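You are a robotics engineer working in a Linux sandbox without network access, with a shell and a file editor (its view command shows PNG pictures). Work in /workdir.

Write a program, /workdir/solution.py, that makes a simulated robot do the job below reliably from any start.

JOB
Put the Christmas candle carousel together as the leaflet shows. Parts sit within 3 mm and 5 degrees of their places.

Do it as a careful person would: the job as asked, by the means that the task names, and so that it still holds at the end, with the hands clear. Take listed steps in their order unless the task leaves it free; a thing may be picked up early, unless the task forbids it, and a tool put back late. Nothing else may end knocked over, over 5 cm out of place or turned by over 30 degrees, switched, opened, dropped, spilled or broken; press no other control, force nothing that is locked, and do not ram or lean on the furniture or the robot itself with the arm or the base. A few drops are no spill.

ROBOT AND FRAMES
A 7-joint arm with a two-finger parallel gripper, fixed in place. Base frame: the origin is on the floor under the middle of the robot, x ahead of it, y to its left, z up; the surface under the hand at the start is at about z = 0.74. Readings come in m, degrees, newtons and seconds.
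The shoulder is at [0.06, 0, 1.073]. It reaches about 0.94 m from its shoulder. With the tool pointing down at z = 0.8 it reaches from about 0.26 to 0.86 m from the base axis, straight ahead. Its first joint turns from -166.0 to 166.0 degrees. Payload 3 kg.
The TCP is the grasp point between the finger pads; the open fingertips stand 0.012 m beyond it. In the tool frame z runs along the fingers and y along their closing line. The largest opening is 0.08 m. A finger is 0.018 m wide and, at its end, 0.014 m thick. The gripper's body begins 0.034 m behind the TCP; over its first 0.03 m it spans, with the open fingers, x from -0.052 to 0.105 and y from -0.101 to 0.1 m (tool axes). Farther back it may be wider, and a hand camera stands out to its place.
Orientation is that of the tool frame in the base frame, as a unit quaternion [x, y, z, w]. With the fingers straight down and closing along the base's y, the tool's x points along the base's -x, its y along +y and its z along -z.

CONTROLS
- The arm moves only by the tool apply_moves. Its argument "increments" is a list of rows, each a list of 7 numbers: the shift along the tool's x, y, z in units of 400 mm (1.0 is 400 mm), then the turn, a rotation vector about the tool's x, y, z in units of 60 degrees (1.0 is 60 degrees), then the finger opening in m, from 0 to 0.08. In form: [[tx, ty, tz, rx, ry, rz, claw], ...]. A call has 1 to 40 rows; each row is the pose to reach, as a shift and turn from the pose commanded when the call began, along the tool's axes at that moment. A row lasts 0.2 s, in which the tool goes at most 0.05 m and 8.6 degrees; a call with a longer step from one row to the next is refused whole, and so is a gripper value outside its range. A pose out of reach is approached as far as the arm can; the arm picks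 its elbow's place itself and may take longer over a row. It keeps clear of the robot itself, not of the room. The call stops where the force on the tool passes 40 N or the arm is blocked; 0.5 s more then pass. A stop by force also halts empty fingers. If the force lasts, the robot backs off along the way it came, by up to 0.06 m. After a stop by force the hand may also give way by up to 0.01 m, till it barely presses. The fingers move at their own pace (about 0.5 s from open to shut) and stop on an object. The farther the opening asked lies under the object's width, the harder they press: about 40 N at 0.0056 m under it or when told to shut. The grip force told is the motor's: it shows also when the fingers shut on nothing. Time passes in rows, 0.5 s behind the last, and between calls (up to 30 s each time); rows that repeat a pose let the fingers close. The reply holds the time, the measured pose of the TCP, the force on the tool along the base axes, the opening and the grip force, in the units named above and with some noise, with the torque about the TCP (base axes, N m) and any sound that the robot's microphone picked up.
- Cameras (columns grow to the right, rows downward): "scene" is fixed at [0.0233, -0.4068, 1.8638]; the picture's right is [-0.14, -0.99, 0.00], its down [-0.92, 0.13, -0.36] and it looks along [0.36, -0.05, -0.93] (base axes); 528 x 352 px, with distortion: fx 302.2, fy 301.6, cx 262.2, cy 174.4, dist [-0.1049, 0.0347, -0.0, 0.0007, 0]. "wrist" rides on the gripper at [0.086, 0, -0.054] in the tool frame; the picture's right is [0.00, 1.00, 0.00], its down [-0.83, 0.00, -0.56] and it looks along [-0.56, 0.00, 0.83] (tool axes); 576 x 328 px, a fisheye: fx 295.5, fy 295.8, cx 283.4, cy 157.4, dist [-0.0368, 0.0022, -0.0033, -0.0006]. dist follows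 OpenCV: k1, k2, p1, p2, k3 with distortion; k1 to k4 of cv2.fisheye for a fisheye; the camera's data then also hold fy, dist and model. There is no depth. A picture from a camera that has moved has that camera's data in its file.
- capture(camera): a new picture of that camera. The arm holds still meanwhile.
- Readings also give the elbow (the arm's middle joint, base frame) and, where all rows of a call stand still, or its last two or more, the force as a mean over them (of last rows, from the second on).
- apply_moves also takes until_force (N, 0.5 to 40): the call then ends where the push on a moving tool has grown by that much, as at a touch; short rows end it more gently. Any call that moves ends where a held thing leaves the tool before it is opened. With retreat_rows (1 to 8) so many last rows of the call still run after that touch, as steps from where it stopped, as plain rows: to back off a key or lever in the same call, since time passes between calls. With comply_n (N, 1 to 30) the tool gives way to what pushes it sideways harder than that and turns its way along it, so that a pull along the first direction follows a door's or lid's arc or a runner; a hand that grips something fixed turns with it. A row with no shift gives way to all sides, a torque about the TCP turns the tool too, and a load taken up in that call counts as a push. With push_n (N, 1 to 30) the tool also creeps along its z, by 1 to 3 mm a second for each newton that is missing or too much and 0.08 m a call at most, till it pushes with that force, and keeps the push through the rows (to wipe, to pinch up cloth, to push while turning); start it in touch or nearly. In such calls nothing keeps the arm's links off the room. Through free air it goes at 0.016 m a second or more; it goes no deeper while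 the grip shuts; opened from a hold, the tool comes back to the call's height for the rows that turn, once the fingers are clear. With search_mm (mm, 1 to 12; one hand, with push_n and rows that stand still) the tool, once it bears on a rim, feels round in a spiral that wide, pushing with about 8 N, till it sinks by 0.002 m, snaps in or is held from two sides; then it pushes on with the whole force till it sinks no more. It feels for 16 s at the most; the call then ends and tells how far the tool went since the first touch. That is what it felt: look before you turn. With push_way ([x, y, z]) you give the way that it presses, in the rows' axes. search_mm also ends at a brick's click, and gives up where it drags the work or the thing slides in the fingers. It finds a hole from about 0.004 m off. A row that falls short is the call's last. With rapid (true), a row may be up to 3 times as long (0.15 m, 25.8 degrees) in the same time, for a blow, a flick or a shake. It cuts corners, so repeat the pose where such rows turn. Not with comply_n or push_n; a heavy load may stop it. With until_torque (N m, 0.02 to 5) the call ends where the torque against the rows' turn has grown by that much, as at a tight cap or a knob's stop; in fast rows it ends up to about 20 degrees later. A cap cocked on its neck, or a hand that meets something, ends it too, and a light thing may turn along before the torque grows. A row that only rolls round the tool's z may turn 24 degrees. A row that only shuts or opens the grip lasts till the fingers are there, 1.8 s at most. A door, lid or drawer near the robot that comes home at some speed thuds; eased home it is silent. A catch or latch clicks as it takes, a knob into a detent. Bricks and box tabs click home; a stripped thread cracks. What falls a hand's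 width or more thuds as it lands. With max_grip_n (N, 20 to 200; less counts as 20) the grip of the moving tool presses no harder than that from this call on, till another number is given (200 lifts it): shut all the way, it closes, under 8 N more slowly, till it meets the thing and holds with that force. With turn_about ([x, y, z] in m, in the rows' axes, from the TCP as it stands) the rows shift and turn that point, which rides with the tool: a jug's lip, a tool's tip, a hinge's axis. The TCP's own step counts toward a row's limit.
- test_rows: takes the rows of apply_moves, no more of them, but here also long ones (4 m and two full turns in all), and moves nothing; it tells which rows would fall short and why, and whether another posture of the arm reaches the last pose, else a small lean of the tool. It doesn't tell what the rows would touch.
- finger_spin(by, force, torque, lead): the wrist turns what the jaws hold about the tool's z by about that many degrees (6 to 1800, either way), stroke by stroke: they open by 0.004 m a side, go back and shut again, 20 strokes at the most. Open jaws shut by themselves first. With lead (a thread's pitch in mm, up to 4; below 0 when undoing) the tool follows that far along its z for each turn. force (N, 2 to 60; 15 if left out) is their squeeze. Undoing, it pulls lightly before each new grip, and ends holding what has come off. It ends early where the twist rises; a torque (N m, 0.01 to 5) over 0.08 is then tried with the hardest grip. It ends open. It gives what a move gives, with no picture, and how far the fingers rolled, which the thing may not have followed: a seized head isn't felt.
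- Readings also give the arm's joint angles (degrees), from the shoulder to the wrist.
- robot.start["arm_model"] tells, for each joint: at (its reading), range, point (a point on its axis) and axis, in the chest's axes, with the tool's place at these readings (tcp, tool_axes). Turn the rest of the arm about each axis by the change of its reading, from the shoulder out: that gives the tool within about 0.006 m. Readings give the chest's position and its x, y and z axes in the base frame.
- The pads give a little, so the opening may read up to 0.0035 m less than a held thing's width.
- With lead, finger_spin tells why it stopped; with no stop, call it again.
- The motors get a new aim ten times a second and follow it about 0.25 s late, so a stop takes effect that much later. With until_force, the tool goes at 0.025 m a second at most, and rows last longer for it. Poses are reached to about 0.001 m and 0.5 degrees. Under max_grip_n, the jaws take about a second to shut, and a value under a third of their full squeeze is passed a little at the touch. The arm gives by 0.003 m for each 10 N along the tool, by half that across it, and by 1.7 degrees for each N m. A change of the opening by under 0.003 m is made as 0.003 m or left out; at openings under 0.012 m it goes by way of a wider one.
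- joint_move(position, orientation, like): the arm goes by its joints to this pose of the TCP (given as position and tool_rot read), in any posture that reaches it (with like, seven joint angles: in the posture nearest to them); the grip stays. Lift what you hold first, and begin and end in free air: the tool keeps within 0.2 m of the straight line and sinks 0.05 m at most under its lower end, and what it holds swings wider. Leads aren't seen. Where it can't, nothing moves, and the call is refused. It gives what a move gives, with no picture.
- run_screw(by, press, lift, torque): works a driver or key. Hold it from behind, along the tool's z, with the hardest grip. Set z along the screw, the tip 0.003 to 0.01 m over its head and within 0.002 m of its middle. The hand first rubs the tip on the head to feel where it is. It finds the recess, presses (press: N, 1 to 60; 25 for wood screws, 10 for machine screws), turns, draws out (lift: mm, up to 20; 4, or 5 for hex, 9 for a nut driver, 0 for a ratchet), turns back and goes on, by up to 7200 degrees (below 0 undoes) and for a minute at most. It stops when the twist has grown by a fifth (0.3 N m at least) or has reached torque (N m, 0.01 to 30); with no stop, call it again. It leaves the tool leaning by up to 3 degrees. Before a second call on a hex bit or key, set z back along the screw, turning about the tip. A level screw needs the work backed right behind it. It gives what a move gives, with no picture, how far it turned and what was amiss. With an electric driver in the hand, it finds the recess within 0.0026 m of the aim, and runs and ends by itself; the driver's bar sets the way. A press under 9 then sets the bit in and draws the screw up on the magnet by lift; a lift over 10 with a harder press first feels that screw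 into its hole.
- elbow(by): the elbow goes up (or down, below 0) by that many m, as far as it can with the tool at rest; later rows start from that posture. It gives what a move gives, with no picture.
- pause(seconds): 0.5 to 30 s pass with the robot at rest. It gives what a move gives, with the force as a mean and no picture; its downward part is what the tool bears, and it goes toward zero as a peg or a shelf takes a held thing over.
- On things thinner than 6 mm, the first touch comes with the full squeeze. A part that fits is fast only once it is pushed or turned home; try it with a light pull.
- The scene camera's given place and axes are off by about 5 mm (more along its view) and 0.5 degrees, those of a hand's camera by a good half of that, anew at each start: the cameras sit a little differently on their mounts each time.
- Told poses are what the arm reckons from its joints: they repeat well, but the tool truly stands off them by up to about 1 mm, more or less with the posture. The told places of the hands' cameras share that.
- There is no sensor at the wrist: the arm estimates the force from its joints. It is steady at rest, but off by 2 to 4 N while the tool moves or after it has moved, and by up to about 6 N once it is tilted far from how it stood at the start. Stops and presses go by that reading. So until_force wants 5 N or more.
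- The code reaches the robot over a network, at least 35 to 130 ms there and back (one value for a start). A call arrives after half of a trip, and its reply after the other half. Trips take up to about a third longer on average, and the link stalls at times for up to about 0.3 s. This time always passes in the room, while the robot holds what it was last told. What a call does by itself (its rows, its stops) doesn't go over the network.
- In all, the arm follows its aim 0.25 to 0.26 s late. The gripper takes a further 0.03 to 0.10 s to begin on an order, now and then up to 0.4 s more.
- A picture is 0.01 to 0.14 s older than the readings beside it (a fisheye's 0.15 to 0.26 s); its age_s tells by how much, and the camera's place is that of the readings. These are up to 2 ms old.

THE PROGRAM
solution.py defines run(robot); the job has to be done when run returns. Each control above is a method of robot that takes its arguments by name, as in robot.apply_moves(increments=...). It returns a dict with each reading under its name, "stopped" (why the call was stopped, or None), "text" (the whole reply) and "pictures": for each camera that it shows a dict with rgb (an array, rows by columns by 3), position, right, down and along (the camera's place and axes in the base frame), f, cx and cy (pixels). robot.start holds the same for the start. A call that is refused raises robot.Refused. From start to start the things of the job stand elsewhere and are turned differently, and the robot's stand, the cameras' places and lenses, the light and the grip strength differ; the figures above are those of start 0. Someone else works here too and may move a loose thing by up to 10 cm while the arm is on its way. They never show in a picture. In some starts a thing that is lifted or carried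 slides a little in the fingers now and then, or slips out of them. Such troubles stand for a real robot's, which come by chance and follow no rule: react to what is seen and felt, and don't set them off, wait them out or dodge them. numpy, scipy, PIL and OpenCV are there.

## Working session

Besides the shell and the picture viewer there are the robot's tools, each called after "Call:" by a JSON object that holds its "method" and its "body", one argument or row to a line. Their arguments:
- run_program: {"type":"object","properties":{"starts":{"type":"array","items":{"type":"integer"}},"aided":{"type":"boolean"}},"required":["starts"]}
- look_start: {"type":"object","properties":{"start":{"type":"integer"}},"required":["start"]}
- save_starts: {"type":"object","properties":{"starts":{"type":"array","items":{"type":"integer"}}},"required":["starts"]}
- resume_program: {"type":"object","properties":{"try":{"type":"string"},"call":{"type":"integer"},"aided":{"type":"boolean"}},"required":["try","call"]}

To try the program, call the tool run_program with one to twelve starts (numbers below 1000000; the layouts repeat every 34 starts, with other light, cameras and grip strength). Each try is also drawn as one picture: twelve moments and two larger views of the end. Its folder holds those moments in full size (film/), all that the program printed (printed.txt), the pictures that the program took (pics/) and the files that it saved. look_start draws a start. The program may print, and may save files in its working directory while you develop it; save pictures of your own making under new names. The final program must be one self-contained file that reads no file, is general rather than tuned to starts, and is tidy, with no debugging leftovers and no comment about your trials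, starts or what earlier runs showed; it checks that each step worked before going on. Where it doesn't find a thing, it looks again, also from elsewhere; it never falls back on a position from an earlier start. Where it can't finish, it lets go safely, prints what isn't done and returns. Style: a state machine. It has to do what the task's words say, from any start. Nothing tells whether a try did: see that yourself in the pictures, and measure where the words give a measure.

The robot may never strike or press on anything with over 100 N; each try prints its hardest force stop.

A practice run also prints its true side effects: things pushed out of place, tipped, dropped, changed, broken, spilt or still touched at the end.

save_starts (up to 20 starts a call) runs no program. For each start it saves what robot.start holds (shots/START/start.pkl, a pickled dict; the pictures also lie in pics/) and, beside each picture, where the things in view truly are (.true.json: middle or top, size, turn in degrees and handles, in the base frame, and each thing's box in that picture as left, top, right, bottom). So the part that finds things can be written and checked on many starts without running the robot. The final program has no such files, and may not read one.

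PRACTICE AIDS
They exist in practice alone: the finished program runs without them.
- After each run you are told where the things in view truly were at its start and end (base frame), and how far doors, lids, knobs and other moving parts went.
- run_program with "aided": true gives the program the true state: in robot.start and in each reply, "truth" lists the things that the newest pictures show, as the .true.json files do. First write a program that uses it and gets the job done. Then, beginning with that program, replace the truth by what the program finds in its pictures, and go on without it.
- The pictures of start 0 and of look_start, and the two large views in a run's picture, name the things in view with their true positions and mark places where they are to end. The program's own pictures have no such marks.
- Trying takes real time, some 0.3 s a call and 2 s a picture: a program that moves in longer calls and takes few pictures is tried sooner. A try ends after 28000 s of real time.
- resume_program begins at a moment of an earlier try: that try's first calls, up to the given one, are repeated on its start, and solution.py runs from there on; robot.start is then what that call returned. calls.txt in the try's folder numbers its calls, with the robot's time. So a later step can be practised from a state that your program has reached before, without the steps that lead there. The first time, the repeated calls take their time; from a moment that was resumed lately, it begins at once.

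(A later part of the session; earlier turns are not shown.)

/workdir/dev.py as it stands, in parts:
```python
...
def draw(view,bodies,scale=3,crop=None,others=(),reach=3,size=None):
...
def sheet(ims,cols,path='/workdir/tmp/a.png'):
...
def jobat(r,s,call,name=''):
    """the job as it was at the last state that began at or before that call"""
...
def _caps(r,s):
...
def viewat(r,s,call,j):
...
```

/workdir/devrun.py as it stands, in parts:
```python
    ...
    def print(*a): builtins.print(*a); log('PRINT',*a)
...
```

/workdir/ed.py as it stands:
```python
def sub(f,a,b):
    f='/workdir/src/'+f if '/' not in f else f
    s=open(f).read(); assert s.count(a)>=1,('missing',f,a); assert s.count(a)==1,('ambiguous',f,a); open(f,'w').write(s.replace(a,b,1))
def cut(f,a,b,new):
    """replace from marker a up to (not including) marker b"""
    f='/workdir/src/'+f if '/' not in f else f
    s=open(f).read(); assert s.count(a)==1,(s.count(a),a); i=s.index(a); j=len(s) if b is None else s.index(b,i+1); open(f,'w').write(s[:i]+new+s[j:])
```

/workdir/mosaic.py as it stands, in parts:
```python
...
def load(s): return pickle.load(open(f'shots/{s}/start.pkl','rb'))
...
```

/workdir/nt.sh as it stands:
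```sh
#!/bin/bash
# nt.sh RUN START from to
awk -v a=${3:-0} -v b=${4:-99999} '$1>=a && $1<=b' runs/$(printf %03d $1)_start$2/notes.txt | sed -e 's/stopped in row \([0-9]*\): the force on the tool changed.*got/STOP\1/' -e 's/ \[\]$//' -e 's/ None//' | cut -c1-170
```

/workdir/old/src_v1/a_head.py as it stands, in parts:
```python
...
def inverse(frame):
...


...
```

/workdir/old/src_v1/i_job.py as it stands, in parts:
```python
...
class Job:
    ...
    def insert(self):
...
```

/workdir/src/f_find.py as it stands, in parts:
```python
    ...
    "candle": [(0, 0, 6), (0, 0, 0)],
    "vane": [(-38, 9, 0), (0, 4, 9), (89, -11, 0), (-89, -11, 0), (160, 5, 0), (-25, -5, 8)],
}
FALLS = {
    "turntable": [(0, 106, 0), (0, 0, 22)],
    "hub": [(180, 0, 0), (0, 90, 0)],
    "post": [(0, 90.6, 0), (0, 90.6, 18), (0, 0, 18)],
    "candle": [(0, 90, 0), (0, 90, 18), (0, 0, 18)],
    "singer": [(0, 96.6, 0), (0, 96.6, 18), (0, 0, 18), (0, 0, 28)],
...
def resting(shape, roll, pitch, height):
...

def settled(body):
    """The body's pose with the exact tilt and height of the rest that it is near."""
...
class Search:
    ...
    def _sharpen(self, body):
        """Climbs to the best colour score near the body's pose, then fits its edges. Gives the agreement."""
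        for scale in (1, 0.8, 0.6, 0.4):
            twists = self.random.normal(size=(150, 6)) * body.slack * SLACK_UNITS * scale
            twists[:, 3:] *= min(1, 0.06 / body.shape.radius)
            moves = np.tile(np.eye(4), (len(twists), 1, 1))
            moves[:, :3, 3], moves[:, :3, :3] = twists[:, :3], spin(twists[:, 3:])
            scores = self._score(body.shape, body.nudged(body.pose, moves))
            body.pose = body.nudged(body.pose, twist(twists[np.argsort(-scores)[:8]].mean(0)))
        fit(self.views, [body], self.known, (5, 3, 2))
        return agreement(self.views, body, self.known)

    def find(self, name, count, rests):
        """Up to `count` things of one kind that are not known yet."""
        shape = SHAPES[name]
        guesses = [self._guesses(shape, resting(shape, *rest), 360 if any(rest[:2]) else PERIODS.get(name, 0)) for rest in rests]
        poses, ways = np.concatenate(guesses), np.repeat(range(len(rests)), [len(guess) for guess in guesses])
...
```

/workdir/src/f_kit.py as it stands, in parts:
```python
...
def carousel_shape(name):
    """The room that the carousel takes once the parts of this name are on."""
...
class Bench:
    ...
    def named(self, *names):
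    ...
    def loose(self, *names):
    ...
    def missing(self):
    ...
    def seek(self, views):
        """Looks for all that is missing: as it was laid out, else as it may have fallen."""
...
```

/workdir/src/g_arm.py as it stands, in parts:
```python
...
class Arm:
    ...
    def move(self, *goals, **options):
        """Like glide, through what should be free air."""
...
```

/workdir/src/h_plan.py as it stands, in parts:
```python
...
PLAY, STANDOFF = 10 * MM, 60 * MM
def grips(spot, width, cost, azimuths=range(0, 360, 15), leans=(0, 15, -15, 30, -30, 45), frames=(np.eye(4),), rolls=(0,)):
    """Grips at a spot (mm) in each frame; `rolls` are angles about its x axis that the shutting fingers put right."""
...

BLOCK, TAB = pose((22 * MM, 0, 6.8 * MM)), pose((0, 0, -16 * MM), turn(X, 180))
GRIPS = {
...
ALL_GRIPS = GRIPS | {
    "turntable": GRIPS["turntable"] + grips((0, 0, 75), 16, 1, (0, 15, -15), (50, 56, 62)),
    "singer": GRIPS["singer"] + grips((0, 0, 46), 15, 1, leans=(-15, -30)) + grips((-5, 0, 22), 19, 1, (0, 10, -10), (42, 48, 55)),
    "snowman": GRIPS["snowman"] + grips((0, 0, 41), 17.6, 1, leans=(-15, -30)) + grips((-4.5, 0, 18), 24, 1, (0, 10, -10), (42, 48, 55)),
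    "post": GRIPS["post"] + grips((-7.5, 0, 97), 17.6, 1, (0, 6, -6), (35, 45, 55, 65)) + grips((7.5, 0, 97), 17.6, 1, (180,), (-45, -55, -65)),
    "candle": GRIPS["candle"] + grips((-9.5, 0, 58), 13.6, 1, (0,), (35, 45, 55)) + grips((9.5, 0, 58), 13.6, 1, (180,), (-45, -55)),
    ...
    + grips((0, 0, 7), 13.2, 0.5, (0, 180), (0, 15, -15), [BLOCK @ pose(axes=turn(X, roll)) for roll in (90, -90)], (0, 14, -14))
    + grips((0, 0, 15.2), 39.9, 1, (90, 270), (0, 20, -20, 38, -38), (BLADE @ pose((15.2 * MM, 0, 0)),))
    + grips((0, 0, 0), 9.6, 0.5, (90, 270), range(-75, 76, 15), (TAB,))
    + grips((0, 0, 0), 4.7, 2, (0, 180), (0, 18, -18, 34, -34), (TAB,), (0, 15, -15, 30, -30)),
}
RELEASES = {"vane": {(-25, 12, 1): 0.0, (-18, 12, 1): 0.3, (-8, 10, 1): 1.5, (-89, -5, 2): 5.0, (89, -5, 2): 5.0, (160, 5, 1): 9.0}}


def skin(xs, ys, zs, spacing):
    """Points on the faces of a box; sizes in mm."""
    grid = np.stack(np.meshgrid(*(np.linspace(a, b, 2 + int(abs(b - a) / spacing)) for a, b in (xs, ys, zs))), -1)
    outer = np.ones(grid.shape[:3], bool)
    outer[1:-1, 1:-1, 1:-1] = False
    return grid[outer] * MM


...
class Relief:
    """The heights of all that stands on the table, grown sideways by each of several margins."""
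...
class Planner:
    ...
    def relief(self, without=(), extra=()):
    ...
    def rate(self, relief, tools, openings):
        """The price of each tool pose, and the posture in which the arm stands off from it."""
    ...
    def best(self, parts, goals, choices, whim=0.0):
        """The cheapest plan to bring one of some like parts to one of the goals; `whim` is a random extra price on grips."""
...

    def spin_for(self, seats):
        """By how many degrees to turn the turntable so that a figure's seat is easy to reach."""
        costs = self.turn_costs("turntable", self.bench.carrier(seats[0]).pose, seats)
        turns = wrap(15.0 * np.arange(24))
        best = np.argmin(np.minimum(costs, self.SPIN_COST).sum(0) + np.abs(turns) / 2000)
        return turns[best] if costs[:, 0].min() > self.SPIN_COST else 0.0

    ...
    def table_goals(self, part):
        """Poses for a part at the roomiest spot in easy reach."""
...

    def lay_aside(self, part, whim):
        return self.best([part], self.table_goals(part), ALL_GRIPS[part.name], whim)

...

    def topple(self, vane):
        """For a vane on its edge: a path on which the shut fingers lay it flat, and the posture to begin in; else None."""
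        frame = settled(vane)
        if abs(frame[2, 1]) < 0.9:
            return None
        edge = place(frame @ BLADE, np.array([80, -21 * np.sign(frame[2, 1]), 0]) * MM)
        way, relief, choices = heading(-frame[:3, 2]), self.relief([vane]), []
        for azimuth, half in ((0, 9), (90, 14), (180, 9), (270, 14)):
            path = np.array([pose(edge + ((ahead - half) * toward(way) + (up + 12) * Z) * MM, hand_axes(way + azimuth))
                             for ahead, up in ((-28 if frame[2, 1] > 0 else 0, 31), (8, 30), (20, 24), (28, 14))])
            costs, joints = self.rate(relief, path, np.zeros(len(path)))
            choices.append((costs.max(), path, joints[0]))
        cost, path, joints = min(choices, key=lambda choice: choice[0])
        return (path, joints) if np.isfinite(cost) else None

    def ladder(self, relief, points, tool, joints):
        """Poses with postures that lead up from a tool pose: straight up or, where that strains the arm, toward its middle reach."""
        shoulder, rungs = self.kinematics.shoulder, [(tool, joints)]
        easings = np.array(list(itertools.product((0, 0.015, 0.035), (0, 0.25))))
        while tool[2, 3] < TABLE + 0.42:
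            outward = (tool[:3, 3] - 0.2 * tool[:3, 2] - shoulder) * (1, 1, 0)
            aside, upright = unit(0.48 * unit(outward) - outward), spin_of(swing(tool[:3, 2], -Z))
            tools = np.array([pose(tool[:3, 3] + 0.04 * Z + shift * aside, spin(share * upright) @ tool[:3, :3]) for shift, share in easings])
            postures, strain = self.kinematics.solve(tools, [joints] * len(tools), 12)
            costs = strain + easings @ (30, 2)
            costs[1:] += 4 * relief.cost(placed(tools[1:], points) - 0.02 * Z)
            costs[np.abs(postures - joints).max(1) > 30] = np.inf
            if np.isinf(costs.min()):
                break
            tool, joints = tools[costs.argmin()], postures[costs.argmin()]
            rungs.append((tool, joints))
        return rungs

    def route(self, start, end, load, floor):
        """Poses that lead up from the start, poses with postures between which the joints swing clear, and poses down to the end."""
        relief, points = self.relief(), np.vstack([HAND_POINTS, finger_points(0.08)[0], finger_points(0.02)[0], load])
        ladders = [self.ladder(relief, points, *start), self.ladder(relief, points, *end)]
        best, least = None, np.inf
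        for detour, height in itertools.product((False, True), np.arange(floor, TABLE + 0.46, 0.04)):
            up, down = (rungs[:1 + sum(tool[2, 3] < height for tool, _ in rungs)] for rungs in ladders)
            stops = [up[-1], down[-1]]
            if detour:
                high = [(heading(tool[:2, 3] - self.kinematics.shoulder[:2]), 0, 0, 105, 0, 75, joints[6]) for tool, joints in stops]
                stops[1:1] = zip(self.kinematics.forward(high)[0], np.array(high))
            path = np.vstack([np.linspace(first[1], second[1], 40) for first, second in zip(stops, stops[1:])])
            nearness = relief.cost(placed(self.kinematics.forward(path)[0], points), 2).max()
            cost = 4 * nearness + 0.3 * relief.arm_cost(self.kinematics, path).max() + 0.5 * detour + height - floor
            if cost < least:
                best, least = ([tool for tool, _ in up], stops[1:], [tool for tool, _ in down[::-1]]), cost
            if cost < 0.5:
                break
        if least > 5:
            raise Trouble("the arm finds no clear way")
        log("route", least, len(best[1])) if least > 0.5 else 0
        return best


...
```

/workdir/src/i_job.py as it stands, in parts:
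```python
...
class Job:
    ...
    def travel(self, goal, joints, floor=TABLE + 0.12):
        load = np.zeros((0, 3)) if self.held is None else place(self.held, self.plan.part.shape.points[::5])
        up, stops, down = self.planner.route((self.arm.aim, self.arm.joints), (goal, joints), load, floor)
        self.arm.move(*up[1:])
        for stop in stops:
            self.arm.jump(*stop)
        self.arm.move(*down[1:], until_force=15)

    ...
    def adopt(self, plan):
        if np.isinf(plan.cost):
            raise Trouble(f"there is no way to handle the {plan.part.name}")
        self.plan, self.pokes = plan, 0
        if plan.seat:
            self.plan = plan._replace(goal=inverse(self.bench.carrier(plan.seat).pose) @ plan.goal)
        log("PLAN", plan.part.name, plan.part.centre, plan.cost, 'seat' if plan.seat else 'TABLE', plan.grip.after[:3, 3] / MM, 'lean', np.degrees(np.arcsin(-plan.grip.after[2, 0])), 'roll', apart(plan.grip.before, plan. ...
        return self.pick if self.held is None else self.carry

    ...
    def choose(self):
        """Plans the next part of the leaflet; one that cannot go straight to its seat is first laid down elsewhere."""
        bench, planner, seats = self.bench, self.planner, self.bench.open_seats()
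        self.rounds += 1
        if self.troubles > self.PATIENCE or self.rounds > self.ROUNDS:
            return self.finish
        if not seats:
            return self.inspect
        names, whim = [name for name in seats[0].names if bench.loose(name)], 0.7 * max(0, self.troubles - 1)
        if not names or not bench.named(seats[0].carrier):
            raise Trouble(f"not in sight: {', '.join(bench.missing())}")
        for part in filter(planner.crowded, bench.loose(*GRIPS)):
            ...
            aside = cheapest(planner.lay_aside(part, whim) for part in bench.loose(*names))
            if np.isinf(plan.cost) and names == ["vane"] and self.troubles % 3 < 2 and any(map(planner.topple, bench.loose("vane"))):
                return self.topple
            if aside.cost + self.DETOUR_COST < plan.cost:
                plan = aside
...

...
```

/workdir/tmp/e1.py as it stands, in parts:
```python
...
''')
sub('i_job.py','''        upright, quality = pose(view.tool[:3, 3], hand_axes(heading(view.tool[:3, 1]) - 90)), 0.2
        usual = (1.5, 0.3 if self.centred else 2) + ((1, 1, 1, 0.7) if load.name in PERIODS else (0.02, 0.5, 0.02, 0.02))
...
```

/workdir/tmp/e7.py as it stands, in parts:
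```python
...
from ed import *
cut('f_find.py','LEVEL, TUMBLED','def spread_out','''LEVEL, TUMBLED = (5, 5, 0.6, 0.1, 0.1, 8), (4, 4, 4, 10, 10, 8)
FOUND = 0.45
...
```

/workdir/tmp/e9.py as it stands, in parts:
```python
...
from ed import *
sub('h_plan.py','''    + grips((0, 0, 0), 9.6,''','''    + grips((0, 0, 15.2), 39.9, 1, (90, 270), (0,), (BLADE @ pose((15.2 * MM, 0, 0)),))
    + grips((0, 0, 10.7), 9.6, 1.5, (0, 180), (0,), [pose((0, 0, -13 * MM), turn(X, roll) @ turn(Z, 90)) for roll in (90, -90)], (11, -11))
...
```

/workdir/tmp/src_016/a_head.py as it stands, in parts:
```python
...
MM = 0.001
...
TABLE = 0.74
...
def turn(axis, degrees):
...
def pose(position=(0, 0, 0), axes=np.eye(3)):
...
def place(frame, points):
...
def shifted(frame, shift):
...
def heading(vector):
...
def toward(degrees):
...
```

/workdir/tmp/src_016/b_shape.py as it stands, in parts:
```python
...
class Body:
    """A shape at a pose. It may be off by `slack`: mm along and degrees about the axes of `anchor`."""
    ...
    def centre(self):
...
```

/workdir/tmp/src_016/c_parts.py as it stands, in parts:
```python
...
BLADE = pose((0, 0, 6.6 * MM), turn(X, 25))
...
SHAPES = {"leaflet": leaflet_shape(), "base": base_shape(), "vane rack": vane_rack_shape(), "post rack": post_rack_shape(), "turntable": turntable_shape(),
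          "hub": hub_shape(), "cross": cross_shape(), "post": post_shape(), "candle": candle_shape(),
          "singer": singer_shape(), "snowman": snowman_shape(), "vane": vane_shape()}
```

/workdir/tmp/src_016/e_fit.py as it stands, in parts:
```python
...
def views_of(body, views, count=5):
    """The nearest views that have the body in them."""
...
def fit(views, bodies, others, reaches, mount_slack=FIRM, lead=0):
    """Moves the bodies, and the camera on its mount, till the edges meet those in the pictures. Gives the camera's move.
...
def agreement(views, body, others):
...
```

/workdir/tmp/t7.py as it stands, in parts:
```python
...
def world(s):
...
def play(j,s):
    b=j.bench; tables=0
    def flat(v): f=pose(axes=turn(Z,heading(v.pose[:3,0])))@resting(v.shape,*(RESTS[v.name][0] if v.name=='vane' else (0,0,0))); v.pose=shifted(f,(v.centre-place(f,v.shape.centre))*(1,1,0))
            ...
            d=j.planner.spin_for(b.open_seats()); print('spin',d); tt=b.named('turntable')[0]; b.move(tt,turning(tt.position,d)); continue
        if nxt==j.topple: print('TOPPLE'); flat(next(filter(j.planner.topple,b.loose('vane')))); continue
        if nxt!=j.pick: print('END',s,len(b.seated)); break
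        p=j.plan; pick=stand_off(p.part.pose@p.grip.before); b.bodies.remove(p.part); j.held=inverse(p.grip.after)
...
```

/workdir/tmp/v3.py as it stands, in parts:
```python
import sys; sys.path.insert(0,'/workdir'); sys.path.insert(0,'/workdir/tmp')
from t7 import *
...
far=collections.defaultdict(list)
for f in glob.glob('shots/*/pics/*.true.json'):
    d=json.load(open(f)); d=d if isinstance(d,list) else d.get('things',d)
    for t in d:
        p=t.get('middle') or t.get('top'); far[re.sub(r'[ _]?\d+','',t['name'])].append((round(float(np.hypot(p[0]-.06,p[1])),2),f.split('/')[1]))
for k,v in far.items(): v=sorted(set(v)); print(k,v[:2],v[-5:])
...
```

```bash
cd /workdir && python3 - <<'E'
from ed import *
sub('h_plan.py','''                high = [(heading(tool[:2, 3] - self.kinematics.shoulder[:2]), 0, 0, 105, 0, 75, joints[6]) for tool, joints in stops]
''','''                high = [(np.clip(heading(tool[:3, 3] - self.kinematics.shoulder) - joints[2], -155, 155), 0, joints[2], 105, 0, 75, joints[6])
                        for tool, joints in stops]
''')
sub('h_plan.py','stops[1:], [tool for tool, _ in down[::-1]]), cost','stops, [tool for tool, _ in down[::-1]]), cost')
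sub('i_job.py','''        up, stops, down = self.planner.route((self.arm.aim, self.arm.joints), (goal, joints), load, floor)
        self.arm.move(*up[1:])
        for stop in stops:
''','''        for _ in range(3):
            up, stops, down = self.planner.route((self.arm.aim, self.arm.joints), (goal, joints), load, floor)
            self.arm.move(*up[1:])
            # The arm picks its own posture on the way up, and the route holds only for the one foreseen.
            if np.abs(self.arm.joints - stops[0][1]).max() < 12:
                break
        for stop in stops[1:]:
''')
sub('i_job.py','np.degrees(np.arcsin(-plan.grip.after[2, 0]))','np.degrees(np.arcsin(-0.999 * plan.grip.after[2, 0]))')
E
sed -i "s/p=t.get('middle') or t.get('top'); /p=t.get('middle') or t.get('top') or (0.6,0); /" tmp/v3.py; python3 tmp/v3.py; python3 tmp/t7.py 7 12 | grep -v "^PLAN.*seat"
```

```text
carousel base [(0.54, '0'), (0.54, '1')] [(0.54, '5'), (0.54, '6'), (0.54, '7'), (0.54, '8'), (0.54, '9')]
carousel turntable [(0.54, '0'), (0.54, '1')] [(0.54, '5'), (0.54, '6'), (0.54, '7'), (0.54, '8'), (0.54, '9')]
snowman figure [(0.54, '0'), (0.54, '1')] [(0.54, '5'), (0.54, '6'), (0.54, '7'), (0.54, '8'), (0.54, '9')]
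carol singer figure [(0.54, '0'), (0.54, '1')] [(0.54, '5'), (0.54, '6'), (0.54, '7'), (0.54, '8'), (0.54, '9')]
carousel post [(0.54, '0'), (0.54, '1')] [(0.54, '5'), (0.54, '6'), (0.54, '7'), (0.54, '8'), (0.54, '9')]
small candle [(0.54, '0'), (0.54, '1')] [(0.54, '5'), (0.54, '6'), (0.54, '7'), (0.54, '8'), (0.54, '9')]
carousel cross [(0.54, '0'), (0.54, '1')] [(0.54, '5'), (0.54, '6'), (0.54, '7'), (0.54, '8'), (0.54, '9')]
fan hub [(0.54, '0'), (0.54, '1')] [(0.54, '5'), (0.54, '6'), (0.54, '7'), (0.54, '8'), (0.54, '9')]
fan vane [(0.54, '0'), (0.54, '1')] [(0.54, '5'), (0.54, '6'), (0.54, '7'), (0.54, '8'), (0.54, '9')]
vane (-38, 9, 0) 0.36  1.3  1.5  1.5  1.7  2.0  2.7  1.8  1.4  1.2  0.9  0.9  1.1
vane (-38, 9, 0) 0.8  1.0  1.0  1.0  1.0  1.0  1.0  2.0  1.7  1.4  1.4  1.4  2.2
vane (-38, 9, 0) 0.86  3.1  2.0  0.9  1.0  1.5  3.0  6.1  inf  inf  3.4  inf  5.6
vane (140, 10, 0) 0.36  1.0  2.3  2.5  2.6  3.0  3.1  1.5  0.9  0.6  0.5  0.5  0.6
vane (140, 10, 0) 0.8  2.3  0.8  0.9  0.9  0.8  0.8  3.4  3.7  3.5  2.5  2.3  2.4
vane (140, 10, 0) 0.86  3.6  1.0  0.8  0.7  1.1  6.3  inf  inf  inf  5.3  5.3  6.6
vane (89, -11, 0) 0.36  2.0  1.8  1.6  1.4  1.3  1.2  1.2  1.3  1.4  1.5  1.7  2.2
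vane (89, -11, 0) 0.8  0.8  1.0  2.0  inf  inf  inf  inf  inf  inf  2.2  1.1  0.8
vane (89, -11, 0) 0.86  inf  inf  inf  inf  inf  inf  inf  inf  inf  inf  inf  inf
vane (-89, -11, 0) 0.36  2.0  2.2  1.7  1.5  1.4  1.2  1.2  1.2  1.3  1.4  1.6  1.8
vane (-89, -11, 0) 0.8  0.8  0.8  1.1  2.2  inf  inf  inf  inf  inf  inf  2.0  1.0
vane (-89, -11, 0) 0.86  inf  inf  inf  inf  inf  inf  inf  inf  inf  inf  inf  inf
spin 120.0
spin 120.0
PLAN singer [0.866 0.267 0.770] 3.67 TABLE [0.00 0.00 46.00] lean -14.98 roll 0.00 [18 71 1 43 0 52 -183] [10 33 -0 103 -1 58 -5]
PLAN vane [0.288 0.827 0.758] 9.83 TABLE [0.00 0.00 -16.00] lean -14.98 roll 0.00 [79 62 -8 64 -13 31 -160] [63 23 1 126 3 38 -29]
PLAN vane [0.184 0.708 0.758] 10.24 TABLE [0.00 0.00 -16.00] lean 0.00 roll 0.00 [88 43 -11 113 0 -14 -184] [68 27 -1 116 -3 57 -21]
END 7 20
PLAN vane [0.614 0.498 0.747] 1.11 TABLE [15.20 -6.42 20.38] lean -24.97 roll 0.00 [47 46 -6 91 -11 32 12] [60 13 0 141 -0 38 90]
spin -150.0
route 0.66 4
PLAN vane [0.351 0.727 0.759] 10.09 TABLE [0.00 0.00 -16.00] lean 0.00 roll 0.00 [81 51 -17 98 7 -7 -181] [73 24 -0 122 -1 55 -17]
PLAN vane [0.132 0.640 0.757] 10.13 TABLE [0.00 0.00 -16.00] lean -14.98 roll 0.00 [66 36 15 109 30 22 78] [74 18 0 134 -0 35 -46]
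END 12 20
```

```bash
cd /workdir && grep -H "TABLE\|found\|TOPP" runs/016_start*/notes.txt | sed 's/runs.016_//; s/.notes.txt//; s/array//g' | cut -c1-170; head -c 600 shots/0/pics/000_scene.true.json
```

```text
start10:29 PLAN vane [0.598 0.060 0.762] 0.32 TABLE [22.00 0.00 13.80] lean -0.00 roll 0.00 [6 19 0 131 1 33 6] [59 46 -1 85 -3 76 57]
start10:59 found [(([0.41905523, 0.48095047, 0.74874576]), ([-40.,   9.,  -4.]))]
start10:59 PLAN vane [0.598 0.114 0.762] 0.31 TABLE [22.00 0.00 13.80] lean -0.00 roll 0.00 [12 20 0 129 1 34 12] [-54 63 -0 53 -0 91 63]
start10:90 found [(([ 0.42163687, -0.56018322,  0.74978591]), ([ -39.,   10., -122.]))]
start11:28 PLAN vane [0.598 0.479 0.748] 1.05 TABLE [15.20 -6.42 20.38] lean 25.00 roll 0.00 [39 59 3 61 8 73 2] [-3 37 -0 100 -1 55 -93]
start11:57 found [(([ 0.69470026, -0.03443314,  0.74732477]), ([-40.,   8.,  -3.]))]
start11:249 PLAN singer [0.410 0.447 1.123] 0.05 TABLE [-0.73 0.92 46.13] lean 40.11 roll 0.00 None [9 37 1 98 -3 85 -184]
start11:264 found [(([0.57458474, 0.08089014, 0.76999463]), ([-0.,  0., -6.]))]
start11:296 PLAN singer [0.331 0.425 1.127] 0.05 TABLE [0.33 -0.34 46.52] lean 40.06 roll 0.00 None [6 41 1 92 4 87 -174]
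start11:311 found [(([0.5953875 , 0.0813467 , 0.76908098]), ([  0.,  -0., -24.]))]
start11:343 PLAN singer [0.395 0.487 1.128] 0.05 TABLE [-0.85 -0.61 45.91] lean 39.88 roll 0.00 None [10 37 -0 98 -3 85 -184]
start11:358 found [(([0.57495415, 0.08119755, 0.76942185]), ([-0., -0.,  5.]))]
start11:414 PLAN singer [0.423 0.437 1.123] 0.05 TABLE [-0.53 -0.14 46.18] lean 40.03 roll 0.00 None [10 37 -0 98 -3 85 -184]
start11:429 found [(([0.57541366, 0.08226581, 0.76907224]), ([-0.,  0., -8.]))]
start11:461 PLAN singer [0.344 0.487 1.128] 0.05 TABLE [-0.71 -0.23 46.08] lean 39.97 roll 0.00 None [6 40 1 92 3 87 -174]
start11:477 found [(([0.59491089, 0.08134801, 0.76910246]), ([-0.,  0., -5.]))]
start11:509 PLAN singer [0.341 0.471 1.130] 0.30 TABLE [-0.92 -0.93 45.93] lean 45.07 roll 0.00 None [6 44 1 87 4 94 -174]
start11:525 found [(([0.59512817, 0.08171405, 0.7694309 ]), ([-0., -0.,  4.]))]
start11:582 PLAN singer [0.292 0.442 1.124] 0.05 TABLE [-0.46 -0.74 46.12] lean 39.92 roll 0.00 None [6 40 1 92 4 87 -175]
start11:598 found [(([0.59533543, 0.08138638, 0.76873192]), ([-0.,  0., -9.]))]
start12:27 PLAN vane [0.614 0.498 0.747] 1.11 TABLE [15.20 -6.42 20.38] lean -25.00 roll 0.00 [47 46 -6 91 -11 32 12] [60 13 0 141 -0 38 90]
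start12:56 found [(([0.28876884, 0.39001974, 0.74807189]), ([-38.,  10.,  57.]))]
start12:171 PRINT carry: it found no way there; nothing moved
start12:677 PLAN vane [0.132 0.640 0.757] 7.36 TABLE [0.00 10.70 -13.00] lean nan roll 11.00 [100 65 -12 54 -27 94 -44] [67 28 1 119 2 38 -83]
start12:698 PLAN vane [0.132 0.638 0.756] 7.30 TABLE [0.00 10.70 -13.00] lean nan roll 11.00 [99 65 -12 55 -27 94 -44] [67 28 1 119 2 38 -83]
start12:718 PLAN vane [0.132 0.639 0.757] 7.76 TABLE [0.00 10.70 -13.00] lean nan roll 11.00 [100 65 -12 55 -27 94 -44] [67 28 1 119 2 38 -83]
start13:28 PLAN vane [0.414 0.239 0.747] 1.12 TABLE [15.20 -6.42 20.38] lean 25.00 roll 0.00 [30 13 4 141 14 39 -9] [87 19 -0 131 -1 42 -92]
start13:58 found [(([0.07985328, 0.50004092, 0.75701682]), ([140.,   9.,  86.]))]
start13:58 PLAN vane [0.507 0.594 0.748] 1.09 TABLE [15.20 -6.42 20.38] lean 25.00 roll 0.00 [46 56 6 70 13 54 54] [94 38 1 98 1 56 -86]
start13:88 found [(([0.00806763, 0.63836869, 0.74811024]), ([-37.,   8.,  87.]))]
start13:748 PLAN vane [0.080 0.500 0.757] 7.37 TABLE [0.00 10.70 -13.00] lean nan roll 11.00 [64 29 10 121 40 71 49] [79 27 0 120 -0 38 -101]
start13:770 PLAN vane [0.079 0.500 0.758] 7.37 TABLE [0.00 10.70 -13.00] lean nan roll 11.00 [64 29 10 120 40 72 49] [79 27 0 120 -0 38 -101]
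start13:790 PLAN vane [0.078 0.501 0.758] 7.53 TABLE [0.00 10.70 -13.00] lean nan roll 11.00 [64 30 10 119 39 73 51] [79 27 0 120 -0 38 -101]
start14:29 PLAN vane [0.342 0.574 0.763] 0.18 TABLE [22.00 0.00 13.80] lean 10.00 roll 0.00 [66 29 -1 117 -3 28 23] [1 51 0 75 1 78 86]
start14:59 found [(([ 0.68136857, -0.00442377,  0.74834663]), ([-39.,  10., -92.]))]
start6:27 PLAN vane [0.452 0.479 0.762] 0.22 TABLE [22.00 0.00 13.80] lean 10.00 roll 0.00 [51 27 -0 122 -1 26 8] [-2 62 -0 55 0 87 83]
start6:57 found [(([ 0.72165521, -0.04923223,  0.74892605]), ([-38.,  10., -93.]))]
start6:189 PRINT carry: it found no way there; nothing moved
start9:244 PLAN singer [0.416 -0.270 1.125] 0.44 TABLE [-0.74 -0.01 45.83] lean 40.02 roll 0.00 None [-113 27 7 118 26 68 -152]
start9:260 found [(([-0.0014082 , -0.48499045,  0.76772544]), ([-0.,  0., -9.]))]
start9:292 PLAN singer [0.462 -0.334 1.128] 0.31 TABLE [-0.21 -0.11 46.15] lean 39.77 roll 0.00 None [-116 24 9 123 34 61 -147]
start9:308 found [(([ 3.30829406e-04, -4.84415357e-01,  7.68890459e-01]), ([-0.,  0., -5.]))]
{"time_s": 0.0, "things": [{"name": "carousel base", "centre": [0.402, -0.488, 0.777], "size": [0.204, 0.204, 0.075], "yaw": 25.0, "tilt": 0, "foot_top_z": [0.74, 0.815], "box": [244, 162, 297, 212]}, {"name": "carousel turntable", "centre": [0.094, -0.784, 0.814], "size": [0.09, 0.09, 0.149], "yaw": -127.0, "tilt": 0, "foot_top_z": [0.74, 0.889], "box": [350, 242, 376, 267]}, {"name": "snowman figure", "centre": [0.095, -0.615, 0.766], "size": [0.024, 0.024, 0.053], "yaw": 5.0, "tilt": 0, "foot_top_z": [0.74, 0.793], "box": [314, 258, 321, 265]}, {"name": "carol singer figure", "centre": [0.2
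```

```bash
cd /workdir && ./nt.sh 16 13 790 871 | grep -v "locate\|confirm\|lower" | head -20; cat > tmp/v5.py <<'E'
import sys; sys.path.insert(0,'/workdir'); sys.path.insert(0,'/workdir/tmp')
from t7 import *
import collections
far=collections.defaultdict(list)
for f in glob.glob('shots/*/pics/*.true.json'):
    for t in json.load(open(f))['things']:
        p=t['centre']; far[re.sub(r'[ _]?\d+','',t['name'])+(str(round(t['tilt'],-1)) if 'vane' in t['name'] else '')].append((round(float(np.hypot(p[0]-.06,p[1])),3),int(f.split('/')[1])%34))
for k,v in far.items(): v=sorted(set(v)); print(k,len(v),v[:1],v[-4:])
j=world(7); rel=Relief([],j.bench.table); name='vane'
before,after,w,pr=map(np.array,zip(*ALL_GRIPS[name]))
def costs(rest,g):
    out=[]
    for yaw in range(0,360,60):
        f=pose(axes=turn(Z,yaw+45))@resting(SHAPES[name],*rest); f=shifted(f,((0.06,0,0)+0.55*toward(45)-place(f,SHAPES[name].centre))*(1,1,0))
        out.append(j.planner.rate(rel,f@g,w+PLAY)[0])
    return np.min(out,0)
R={r:costs(r,after) for r in RELEASES[name]}
print(list(R))
for rest in ((140,10,0),(89,-11,0),(-89,-11,0)):
    c=costs(rest,before)
    for i in np.flatnonzero(np.isfinite(c)):
        row=[R[r][i] for r in R]
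        if np.isfinite(row[:-1]).any(): print(rest,i,w[i]/MM,(after[i][:3,3]/MM).round(1),after[i][:3,2].round(2),round(c[i]+pr[i],1),np.round(row,1))
E
python3 tmp/v5.py
```

```text
790 ROTOR turntable 4.63
790 PLAN vane [0.078 0.501 0.758] 7.53 TABLE [0.00 10.70 -13.00] lean nan roll 11.00 [64 30 10 119 39 73 51] [79 27 0 120 -0 38 -101]
800 grasp 0.00 [2.18 1.47 -1.98] [1.51 0.56 2.02] [-0.32 1.23 -1.49]
800 PRINT pick: the fingers missed the vane
810 ROTOR turntable 5.24
834 ROTOR turntable 3.51
834 missing {'vane': 1}
834 PLAN vane [0.088 0.498 0.747] 2.86 seat [22.00 0.00 15.80] lean -10.00 roll 14.00 [103 25 -6 125 -21 56 26] [42 25 -2 95 -9 65 -62]
844 grasp 11.30 [0.595 1.121 0.751] [-0.03 0.24 0.40] [0.87 0.74 1.33]
847 hold [-0.69 -0.53 -0.93] [-1.32 3.25 0.00] [0.55 0.76 0.71 0.76 0.00] foot [0.42 -0.08 -2.08] 11.30
853 hold [0.51 0.12 -0.62] [0.22 0.21 0.24] [0.66 0.76 0.77 0.77 0.00] foot [0.58 0.13 -0.69] 11.20
856 hold [-0.00 0.00 0.00] [-0.00 0.00 0.00] [0.79 0.80 0.81 0.81 0.00] foot [-0.00 0.00 0.00] 11.20
864 SEATED vane pokes 0 -54.37
871 PRINT seated 20 real 1778 cpu 192
carousel base 34 [(0.405, 1)] [(0.662, 7), (0.662, 24), (0.697, 28), (0.767, 25)]
carousel turntable 34 [(0.313, 3)] [(0.609, 30), (0.666, 1), (0.669, 2), (0.785, 0)]
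snowman figure 34 [(0.349, 2)] [(0.754, 23), (0.755, 29), (0.794, 18), (0.816, 7)]
carol singer figure 68 [(0.317, 16)] [(0.849, 7), (0.866, 33), (0.882, 20), (0.889, 12)]
carousel post 135 [(0.518, 2)] [(0.816, 6), (0.817, 4), (0.819, 33), (0.836, 28)]
small candle 136 [(0.467, 2)] [(0.768, 12), (0.772, 6), (0.774, 33), (0.79, 28)]
carousel cross 34 [(0.357, 9)] [(0.576, 17), (0.593, 15), (0.609, 1), (0.665, 4)]
fan hub 33 [(0.269, 16)] [(0.662, 29), (0.663, 27), (0.7, 2), (0.761, 20)]
fan vane40 26 [(0.471, 1)] [(0.848, 17), (0.85, 29), (0.851, 20), (0.886, 25)]
fan vane0 6 [(0.636, 23)] [(0.697, 21), (0.698, 30), (0.738, 14), (0.776, 7)]
fan vane50 1 [(0.601, 5)] [(0.601, 5)]
fan vane20 1 [(0.715, 2)] [(0.715, 2)]
fan vane90 1 [(0.763, 15)] [(0.763, 15)]
[(-25, 12, 1), (-18, 12, 1), (-8, 10, 1), (-89, -5, 2), (89, -5, 2), (160, 5, 1)]
(89, -11, 0) 142 13.2 [22.   7.   6.8] [-0.26 -0.97 -0.  ] 0.7 [inf inf inf inf  0. inf]
(89, -11, 0) 148 13.2 [22.   7.   6.8] [-0.26 -0.97 -0.  ] 0.8 [inf inf inf inf 0.1 inf]
(-89, -11, 0) 124 13.2 [22.  -7.   6.8] [-0.26  0.97 -0.  ] 0.7 [inf inf inf  0. inf inf]
(-89, -11, 0) 130 13.2 [22.  -7.   6.8] [-0.26  0.97 -0.  ] 0.8 [inf inf inf 0.1 inf inf]
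```

```bash
cd /workdir && python3 - <<'E'
from ed import *
sub('h_plan.py','''range(-75, 76, 15), (TAB,))
    + grips((0, 0, 0), 4.7, 2, (0, 180), (0, 18, -18, 34, -34), (TAB,), (0, 15, -15, 30, -30)),''','''range(-60, 61, 20), (TAB,))
    + grips((0, 0, 10.7), 9.6, 1.5, (0, 180), (0,), [pose((0, 0, -13 * MM), turn(X, roll) @ turn(Z, 90)) for roll in (90, -90)], (11, -11)),''')
sub('f_find.py','''        fit(self.views, [body], self.known, (5, 3, 2))
        return agreement''','''        fit(self.views, [body], self.known, (5, 3, 2))
        if body.name == "vane" and abs(body.pose[2, 2]) > 0.5:
            # A vane looks much the same from both sides: it stands on its tab wherever there is room for that.
            down, up = sorted((body.pose, body.pose @ BLADE @ pose(axes=turn(X, 180)) @ inverse(BLADE)), key=lambda frame: -frame[2, 2])
            body.pose = down if place(down, body.shape.points)[:, 2].min() > TABLE - 7 * MM else up
            fit(self.views, [body], self.known, (3, 2))
        return agreement''')
E
cat > tmp/v6.py <<'E'
import sys; sys.path.insert(0,'/workdir'); sys.path.insert(0,'/workdir/tmp')
from t7 import *
def resurvey(r,s):
    j=jobat(r,s,40,'choose'); n=int(os.path.basename(j.file)[:4])
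    views=[viewat(r,s,c,j) for c in _caps(r,s) if c<=n]
    j.bench.bodies=[]; j.bench.seek(views); return j,views
if __name__=='__main__':
  for s in map(int,sys.argv[2:]):
    j,views=resurvey(int(sys.argv[1]),s)
    print(s,j.bench.missing(),[(b.name[0],*Rotation.from_matrix(b.pose[:3,:3]).as_euler('xyz',True)[:2].round().astype(int).tolist(),round((place(b.pose,b.shape.points)[:,2].min()-TABLE)/MM),round(float(agreement(views,b,j.bench.bodies)),2)) for b in j.bench.named('vane','cross')])
E
python3 tmp/v6.py 16 6 7 9 10 11 12 13 14; python3 - <<'E'
import sys; sys.path.insert(0,'/workdir'); sys.path.insert(0,'/workdir/tmp')
from t7 import *
for s in (0,1,2,3,5,8,15,25):
    print(s,[(*Rotation.from_matrix(b.pose[:3,:3]).as_euler('xyz',True)[:2].round().astype(int).tolist(),round((place(b.pose,b.shape.points)[:,2].min()-TABLE)/MM),round(float(np.hypot(b.centre[0]-.06,b.centre[1])),2)) for b in world(s).bench.named('vane')])
E
```

```text
0 [(-37, 9, -6, 0.68), (-37, 9, -7, 0.74), (-37, 9, -8, 0.78), (-38, 10, -9, 0.39), (140, 8, -7, 0.84), (-87, -4, -7, 0.79)]
1 [(-37, 10, 4, 0.79), (-39, 10, -1, 0.79), (-40, 8, 4, 0.66), (-42, 6, 3, 0.68), (2, 3, 11, 0.63), (-37, 8, 5, 0.46)]
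2 [(-19, -3, -3, 0.71), (-40, 8, 0, 0.77), (-37, 10, 0, 0.54), (2, 3, 8, 0.59), (2, 3, 8, 0.61), (1, 4, 9, 0.63)]
3 [(-39, 9, 6, 0.59), (-38, 8, 9, 0.46), (-39, 9, 9, 0.66), (-34, 9, 12, 0.34), (0, 3, 15, 0.64), (1, 4, 16, 0.64)]
5 [(-39, 9, 1, 0.36), (-52, 3, -1, 0.6), (-37, 10, -2, 0.72), (-37, 8, -2, 0.72), (-40, 8, 0, 0.81), (1, 3, 7, 0.57)]
8 [(-40, 8, 3, 0.72), (-40, 9, 6, 0.57), (-40, 9, 4, 0.62), (-37, 8, 4, 0.72), (-40, 7, 4, 0.38), (-1, 4, 14, 0.58)]
15 [(-38, 9, 3, 0.52), (-38, 8, 1, 0.4), (-40, 9, 4, 0.68), (-36, 8, 1, 0.76), (1, 3, 11, 0.71), (-89, -13, 3, 0.76)]
25 [(-38, 10, 0, 0.61), (-39, 8, 2, 0.82), (-37, 7, -1, 0.5), (-38, 9, 2, 0.89), (1, 3, 10, 0.72), (1, 3, 10, 0.74)]Traceback (most recent call last):
  File "/workdir/tmp/v6.py", line 9, in <module>
    j,views=resurvey(int(sys.argv[1]),s)
            ~~~~~~~~^^^^^^^^^^^^^^^^^^^^
  File "/workdir/tmp/v6.py", line 5, in resurvey
    views=[viewat(r,s,c,j) for c in _caps(r,s) if c<=n]
                                    ^^^^^
NameError: name '_caps' is not defined
```

```bash
cd /workdir && echo "caps=_caps" >> dev.py && sed -i 's/_caps(/caps(/' tmp/v6.py && python3 tmp/v6.py 16 6 7 9 10 11 12 13 14
```

```text
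6 {} [('c', 0, 0, -1, 0.93), ('v', -39, 9, 0, 0.85), ('v', -38, 9, 0, 0.89), ('v', 2, 2, 7, 0.86), ('v', 2, 2, 7, 0.83), ('v', -38, 8, -1, 0.9), ('v', 1, 3, 7, 0.83)]
7 {} [('c', 0, 0, 0, 0.95), ('v', -38, 8, -1, 0.83), ('v', -34, 9, -1, 0.87), ('v', -38, 8, 0, 0.84), ('v', -38, 8, 0, 0.76), ('v', -39, 8, 1, 0.74), ('v', 3, 3, 9, 0.91)]
9 {} [('c', 0, 0, 0, 0.94), ('v', -37, 8, -1, 0.8), ('v', -39, 8, 0, 0.9), ('v', 2, 3, 8, 0.88), ('v', -37, 9, -1, 0.91), ('v', 172, 0, 1, 0.88), ('v', 3, 3, 8, 0.91)]
10 {} [('c', 0, 0, -1, 0.93), ('v', -38, 8, -1, 0.88), ('v', 1, 2, 7, 0.84), ('v', -39, 9, 0, 0.92), ('v', 2, 2, 7, 0.87), ('v', 2, 3, 8, 0.86), ('v', 4, 3, 8, 0.86)]
11 {} [('c', 0, 0, 0, 0.95), ('v', -38, 8, 0, 0.82), ('v', -40, 9, 0, 0.92), ('v', -36, 8, -1, 0.88), ('v', 3, 3, 8, 0.86), ('v', 2, 3, 8, 0.85), ('v', 22, 4, 1, 0.81)]
12 {} [('c', 0, 0, 0, 0.92), ('v', -36, 8, -2, 0.88), ('v', -36, 8, -1, 0.73), ('v', -37, 8, -2, 0.82), ('v', -37, 9, -1, 0.8), ('v', -37, 7, -2, 0.83), ('v', 2, 2, 7, 0.82)]
13 {} [('c', 0, 0, 0, 0.87), ('v', -38, 8, -1, 0.77), ('v', -40, 9, -1, 0.78), ('v', -41, 9, -1, 0.82), ('v', -40, 8, -1, 0.8), ('v', -38, 9, 0, 0.82), ('v', 4, 3, 8, 0.84)]
14 {'singer': 1} [('c', 0, 0, 1, 0.93), ('v', -37, 8, 0, 0.87), ('v', -39, 9, 0, 0.86), ('v', -35, 7, -1, 0.87), ('v', 3, 3, 8, 0.81), ('v', 1, 3, 8, 0.8), ('v', 4, 3, 9, 0.91)]
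```

```bash
cd /workdir && ls runs/016_start9 | head -20; grep -h "survey\|missing" runs/016_start14/notes.txt | head -4; cat > tmp/v7.py <<'E'
import sys; sys.path.insert(0,'/workdir'); sys.path.insert(0,'/workdir/tmp')
from v6 import *
ims=[]
for s,roll in ((9,172),(11,22)):
    j,views=resurvey(16,s)
    b=min(j.bench.named('vane'),key=lambda b:abs(Rotation.from_matrix(b.pose[:3,:3]).as_euler('xyz',True)[0]-roll)); print(b.centre,b.position)
    ims+=[draw(v,[b],crop='auto',size=330,others=j.bench.bodies) for v in (views_of(b,views)*2)[:4]]
j0=jobat(16,14,40,'choose'); j,views=resurvey(16,14)
print([b.centre for b in j0.bench.named('singer')],[b.centre for b in j.bench.named('singer')])
sheet(ims,4)
E
python3 tmp/v7.py
```

```text
calls.txt
film
film.png
log.pkl
notes.txt
pics
printed.txt
solution.py
states
29 survey 23 [91.10 1.80 -58.11] 0.62
59 missing {'singer': 1, 'vane': 1}
[ 0.5048 -0.3431  0.7544] [ 0.5216 -0.3876  0.7548]
[0.4184 0.5308 0.7539] [0.4656 0.5269 0.7567]
[array([0.5413, 0.0713, 0.7697])] [array([0.5414, 0.0713, 0.7694])]
```

View /workdir/tmp/a.png

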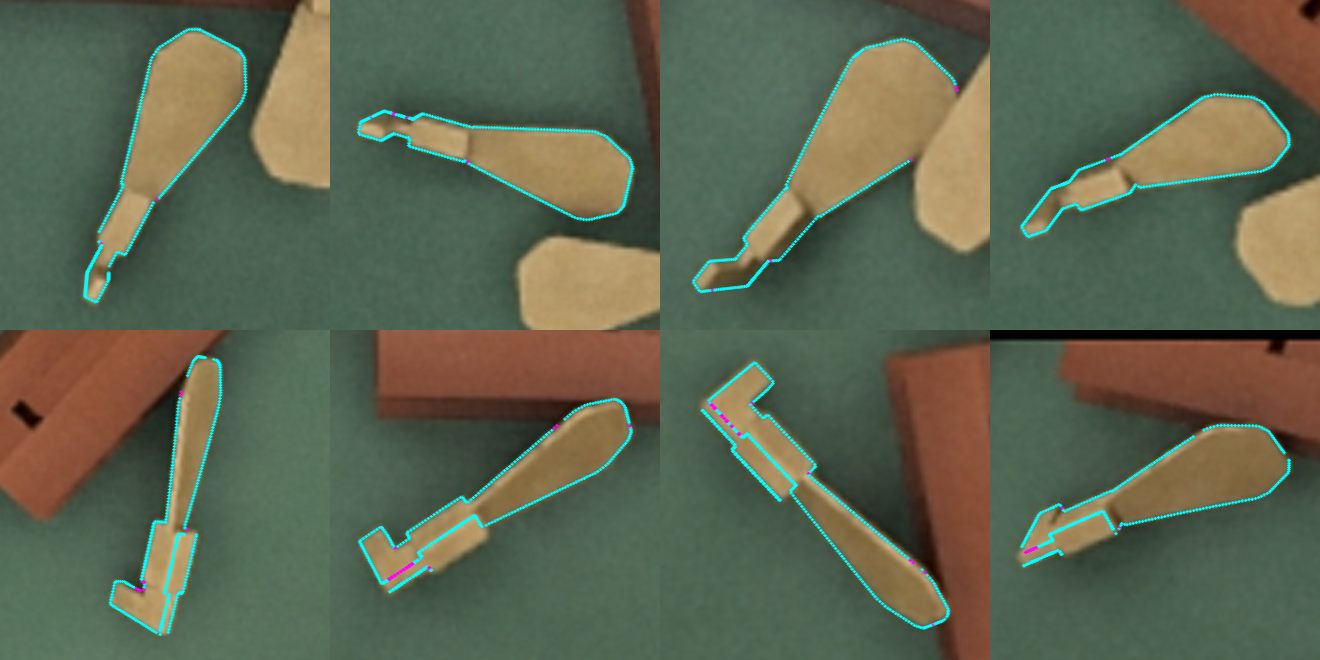

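```bash
cd /workdir && python3 - <<'E'
from ed import *
sub('f_find.py','(160, 5, 0), (-25, -5, 8)]','(172, 0, 0), (-25, -5, 8)]')
sub('h_plan.py','''    + grips((0, 0, 15.2), 39.9, 1, (90, 270), (0, 20, -20, 38, -38), (BLADE @ pose((15.2 * MM, 0, 0)),))
    + grips((0, 0, 0), 9.6, 0.5, (90, 270), range(-60, 61, 20), (TAB,))
''','''    + grips((0, 0, 15.2), 39.9, 1, (90, 270), (0,), (ROOT,)) + grips((0, 0, 17.5), 39.9, 2, (90, 270), (20, -20, 38, -38), (ROOT,))
    + grips((0, 0, 0), 9.6, 0.5, (90, 270), (0, 20, -20, 40, 55, 62, 68), (TAB,))
''')
sub('h_plan.py','''BLOCK, TAB = pose((22 * MM, 0, 6.8 * MM)), pose((0, 0, -16 * MM), turn(X, 180))''','''BLOCK, ROOT, TAB = pose((22 * MM, 0, 6.8 * MM)), BLADE @ pose((15.2 * MM, 0, 0)), pose((0, 0, -16 * MM), turn(X, 180))''')
cut('h_plan.py','RELEASES = {','def skin','''RELEASES = {"vane": {(-25, 12, 1): 0.0, (-18, 12, 1): 0.3, (-50, 12, 1): 1.0, (-8, 10, 1): 1.5, (20, 12, 1): 2.0, (38, 14, 1): 3.0,
                     (-70, 17, 1): 2.0, (-80, 15, 1): 3.5, (-90, 12, 1): 6.0, (172, 0, 1): 20.0}}


''')
cut('h_plan.py','    def lay_aside','    def ladder','''    def pick_costs(self, part, extra=()):
        before, _, widths, prices = map(np.array, zip(*ALL_GRIPS[part.name]))
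        return prices + self.rate(self.relief([part], extra), settled(part) @ before, widths + PLAY)[0]

    def lay_aside(self, part, whim):
        handy = [ALL_GRIPS[part.name][number] for number in np.argsort(self.pick_costs(part))[:20]]
        return self.best([part], self.table_goals(part), handy, whim)

    def crowded(self, part):
        """Whether a part that can be gripped now will be too near the carousel for that when its turn comes."""
        base = self.bench.named("base")[0]
        if np.linalg.norm(part.centre - base.centre) > self.ELBOW_ROOM:
            return False
        return self.pick_costs(part, [Body("carousel", carousel_shape(part.name), base.pose)]).min() > self.pick_costs(part).min() + 3

''')
cut('i_job.py','    def topple','    def spin','')
sub('i_job.py','''            if np.isinf(plan.cost) and names == ["vane"] and self.troubles % 3 < 2 and any(map(planner.topple, bench.loose("vane"))):
                return self.topple
''','')
sub('/workdir/tmp/t7.py',"""        if nxt==j.topple: print('TOPPLE'); flat(next(filter(j.planner.topple,b.loose('vane')))); continue
""","")
E
cat > tmp/v8.py <<'E'
import sys; sys.path.insert(0,'/workdir'); sys.path.insert(0,'/workdir/tmp')
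from t7 import *
j=world(7); j.bench.bodies=j.bench.named('base'); j.bench.bodies[0].pose=shifted(j.bench.bodies[0].pose,(0.3,-0.3,0))
def scan(name,rests,rs):
  for rest in rests:
    for r in rs:
        row=[]; t=time.time()
        for yaw in range(0,360,60):
            f=pose(axes=turn(Z,yaw+45))@resting(SHAPES[name],*rest); f=shifted(f,((0.06,0,0)+r*toward(60)-place(f,SHAPES[name].centre))*(1,1,0))
            b=Body(name,SHAPES[name],f); j.bench.bodies.append(b); p=j.planner.lay_aside(b,0); j.bench.bodies.remove(b)
            row.append(f'{p.cost:4.1f} w{p.grip.width/MM:.0f} r{Rotation.from_matrix(p.goal[:3,:3]).as_euler("xyz",True)[0]:.0f}' if np.isfinite(p.cost) else '    -    ')
        print(name,rest,r,' | '.join(row),round(time.time()-t))
if __name__=='__main__':
  scan('vane',[(172,0,0),(89,-11,0),(-89,-11,0),(22,4,0)],(0.45,0.7))
  for n in ('post','candle','singer','snowman','turntable','hub'): scan(n,FALLS[n][:1],(0.45,0.7))
E
python3 tmp/v8.py
```

```text
vane (172, 0, 0) 0.45 12.5 w10 r-90 | 11.6 w10 r-90 | 12.1 w10 r-90 | 10.7 w10 r-90 | 10.1 w10 r-90 | 10.1 w10 r-90 3
vane (172, 0, 0) 0.7 11.5 w10 r-90 | 10.8 w10 r-90 | 10.6 w10 r-90 | 10.2 w10 r-90 | 20.5 w10 r172 | 10.7 w10 r-90 3
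vane (89, -11, 0) 0.45  5.4 w10 r38 |  5.5 w10 r38 |  5.5 w10 r38 |  5.2 w10 r38 |  5.2 w10 r38 |  5.3 w10 r38 2
vane (89, -11, 0) 0.7  5.0 w10 r38 |  5.0 w10 r38 |  5.3 w10 r38 |  5.1 w10 r38 |  5.0 w10 r38 |  5.0 w10 r38 2
vane (-89, -11, 0) 0.45  3.0 w13 r-70 |  3.0 w13 r-70 |  3.1 w13 r-70 |  3.2 w13 r-70 |  3.3 w13 r-70 |  3.1 w13 r-70 3
vane (-89, -11, 0) 0.7  2.7 w13 r-70 |  2.7 w13 r-70 |  2.7 w13 r-70 |  2.8 w13 r-70 |  2.9 w13 r-70 |  2.7 w13 r-70 3
vane (22, 4, 0) 0.45  0.7 w12 r-18 |  0.3 w12 r-25 |  0.1 w12 r-25 |  0.3 w12 r-25 |  1.0 w12 r-25 |  0.9 w12 r-25 5
vane (22, 4, 0) 0.7  0.4 w12 r-25 |  0.2 w12 r-25 |  0.3 w12 r-25 |  0.2 w12 r-25 |  0.5 w12 r-25 |  0.5 w12 r-25 5
post (0, 90.6, 0) 0.45  2.8 w18 r0 |  2.8 w18 r0 |  3.7 w18 r0 |  8.0 w18 r0 |  4.8 w18 r0 |  3.1 w18 r0 2
post (0, 90.6, 0) 0.7     -     |  6.8 w18 r0 |  3.2 w18 r0 |  4.2 w18 r0 |  4.1 w18 r0 |  2.9 w18 r0 2
candle (0, 90, 0) 0.45  2.8 w14 r0 |  2.8 w14 r0 |  3.8 w14 r0 |  8.4 w14 r0 |  4.8 w14 r0 |  3.1 w14 r0 2
candle (0, 90, 0) 0.7     -     |     -     |  3.2 w14 r0 |  5.0 w14 r0 |  4.1 w14 r0 |  2.9 w14 r0 2
singer (0, 96.6, 0) 0.45     -     |     -     |     -     |     -     |     -     |     -     1
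singer (0, 96.6, 0) 0.7     -     |     -     |     -     |     -     |     -     |     -     1
snowman (0, 96.8, 0) 0.45     -     |     -     |     -     |     -     |     -     |     -     2
snowman (0, 96.8, 0) 0.7     -     |     -     |     -     |     -     |     -     |     -     2
turntable (0, 106, 0) 0.45  3.4 w16 r0 |  3.5 w16 r0 |  4.5 w16 r0 |  7.9 w16 r0 |  5.6 w16 r0 |  3.8 w16 r0 2
turntable (0, 106, 0) 0.7     -     |  5.4 w16 r0 |  4.1 w16 r0 |  5.8 w16 r0 |  5.1 w16 r0 |  3.7 w16 r0 2
hub (180, 0, 0) 0.45     -     |     -     |     -     |     -     |     -     |     -     1
hub (180, 0, 0) 0.7     -     |     -     |     -     |     -     |     -     |     -     1
```

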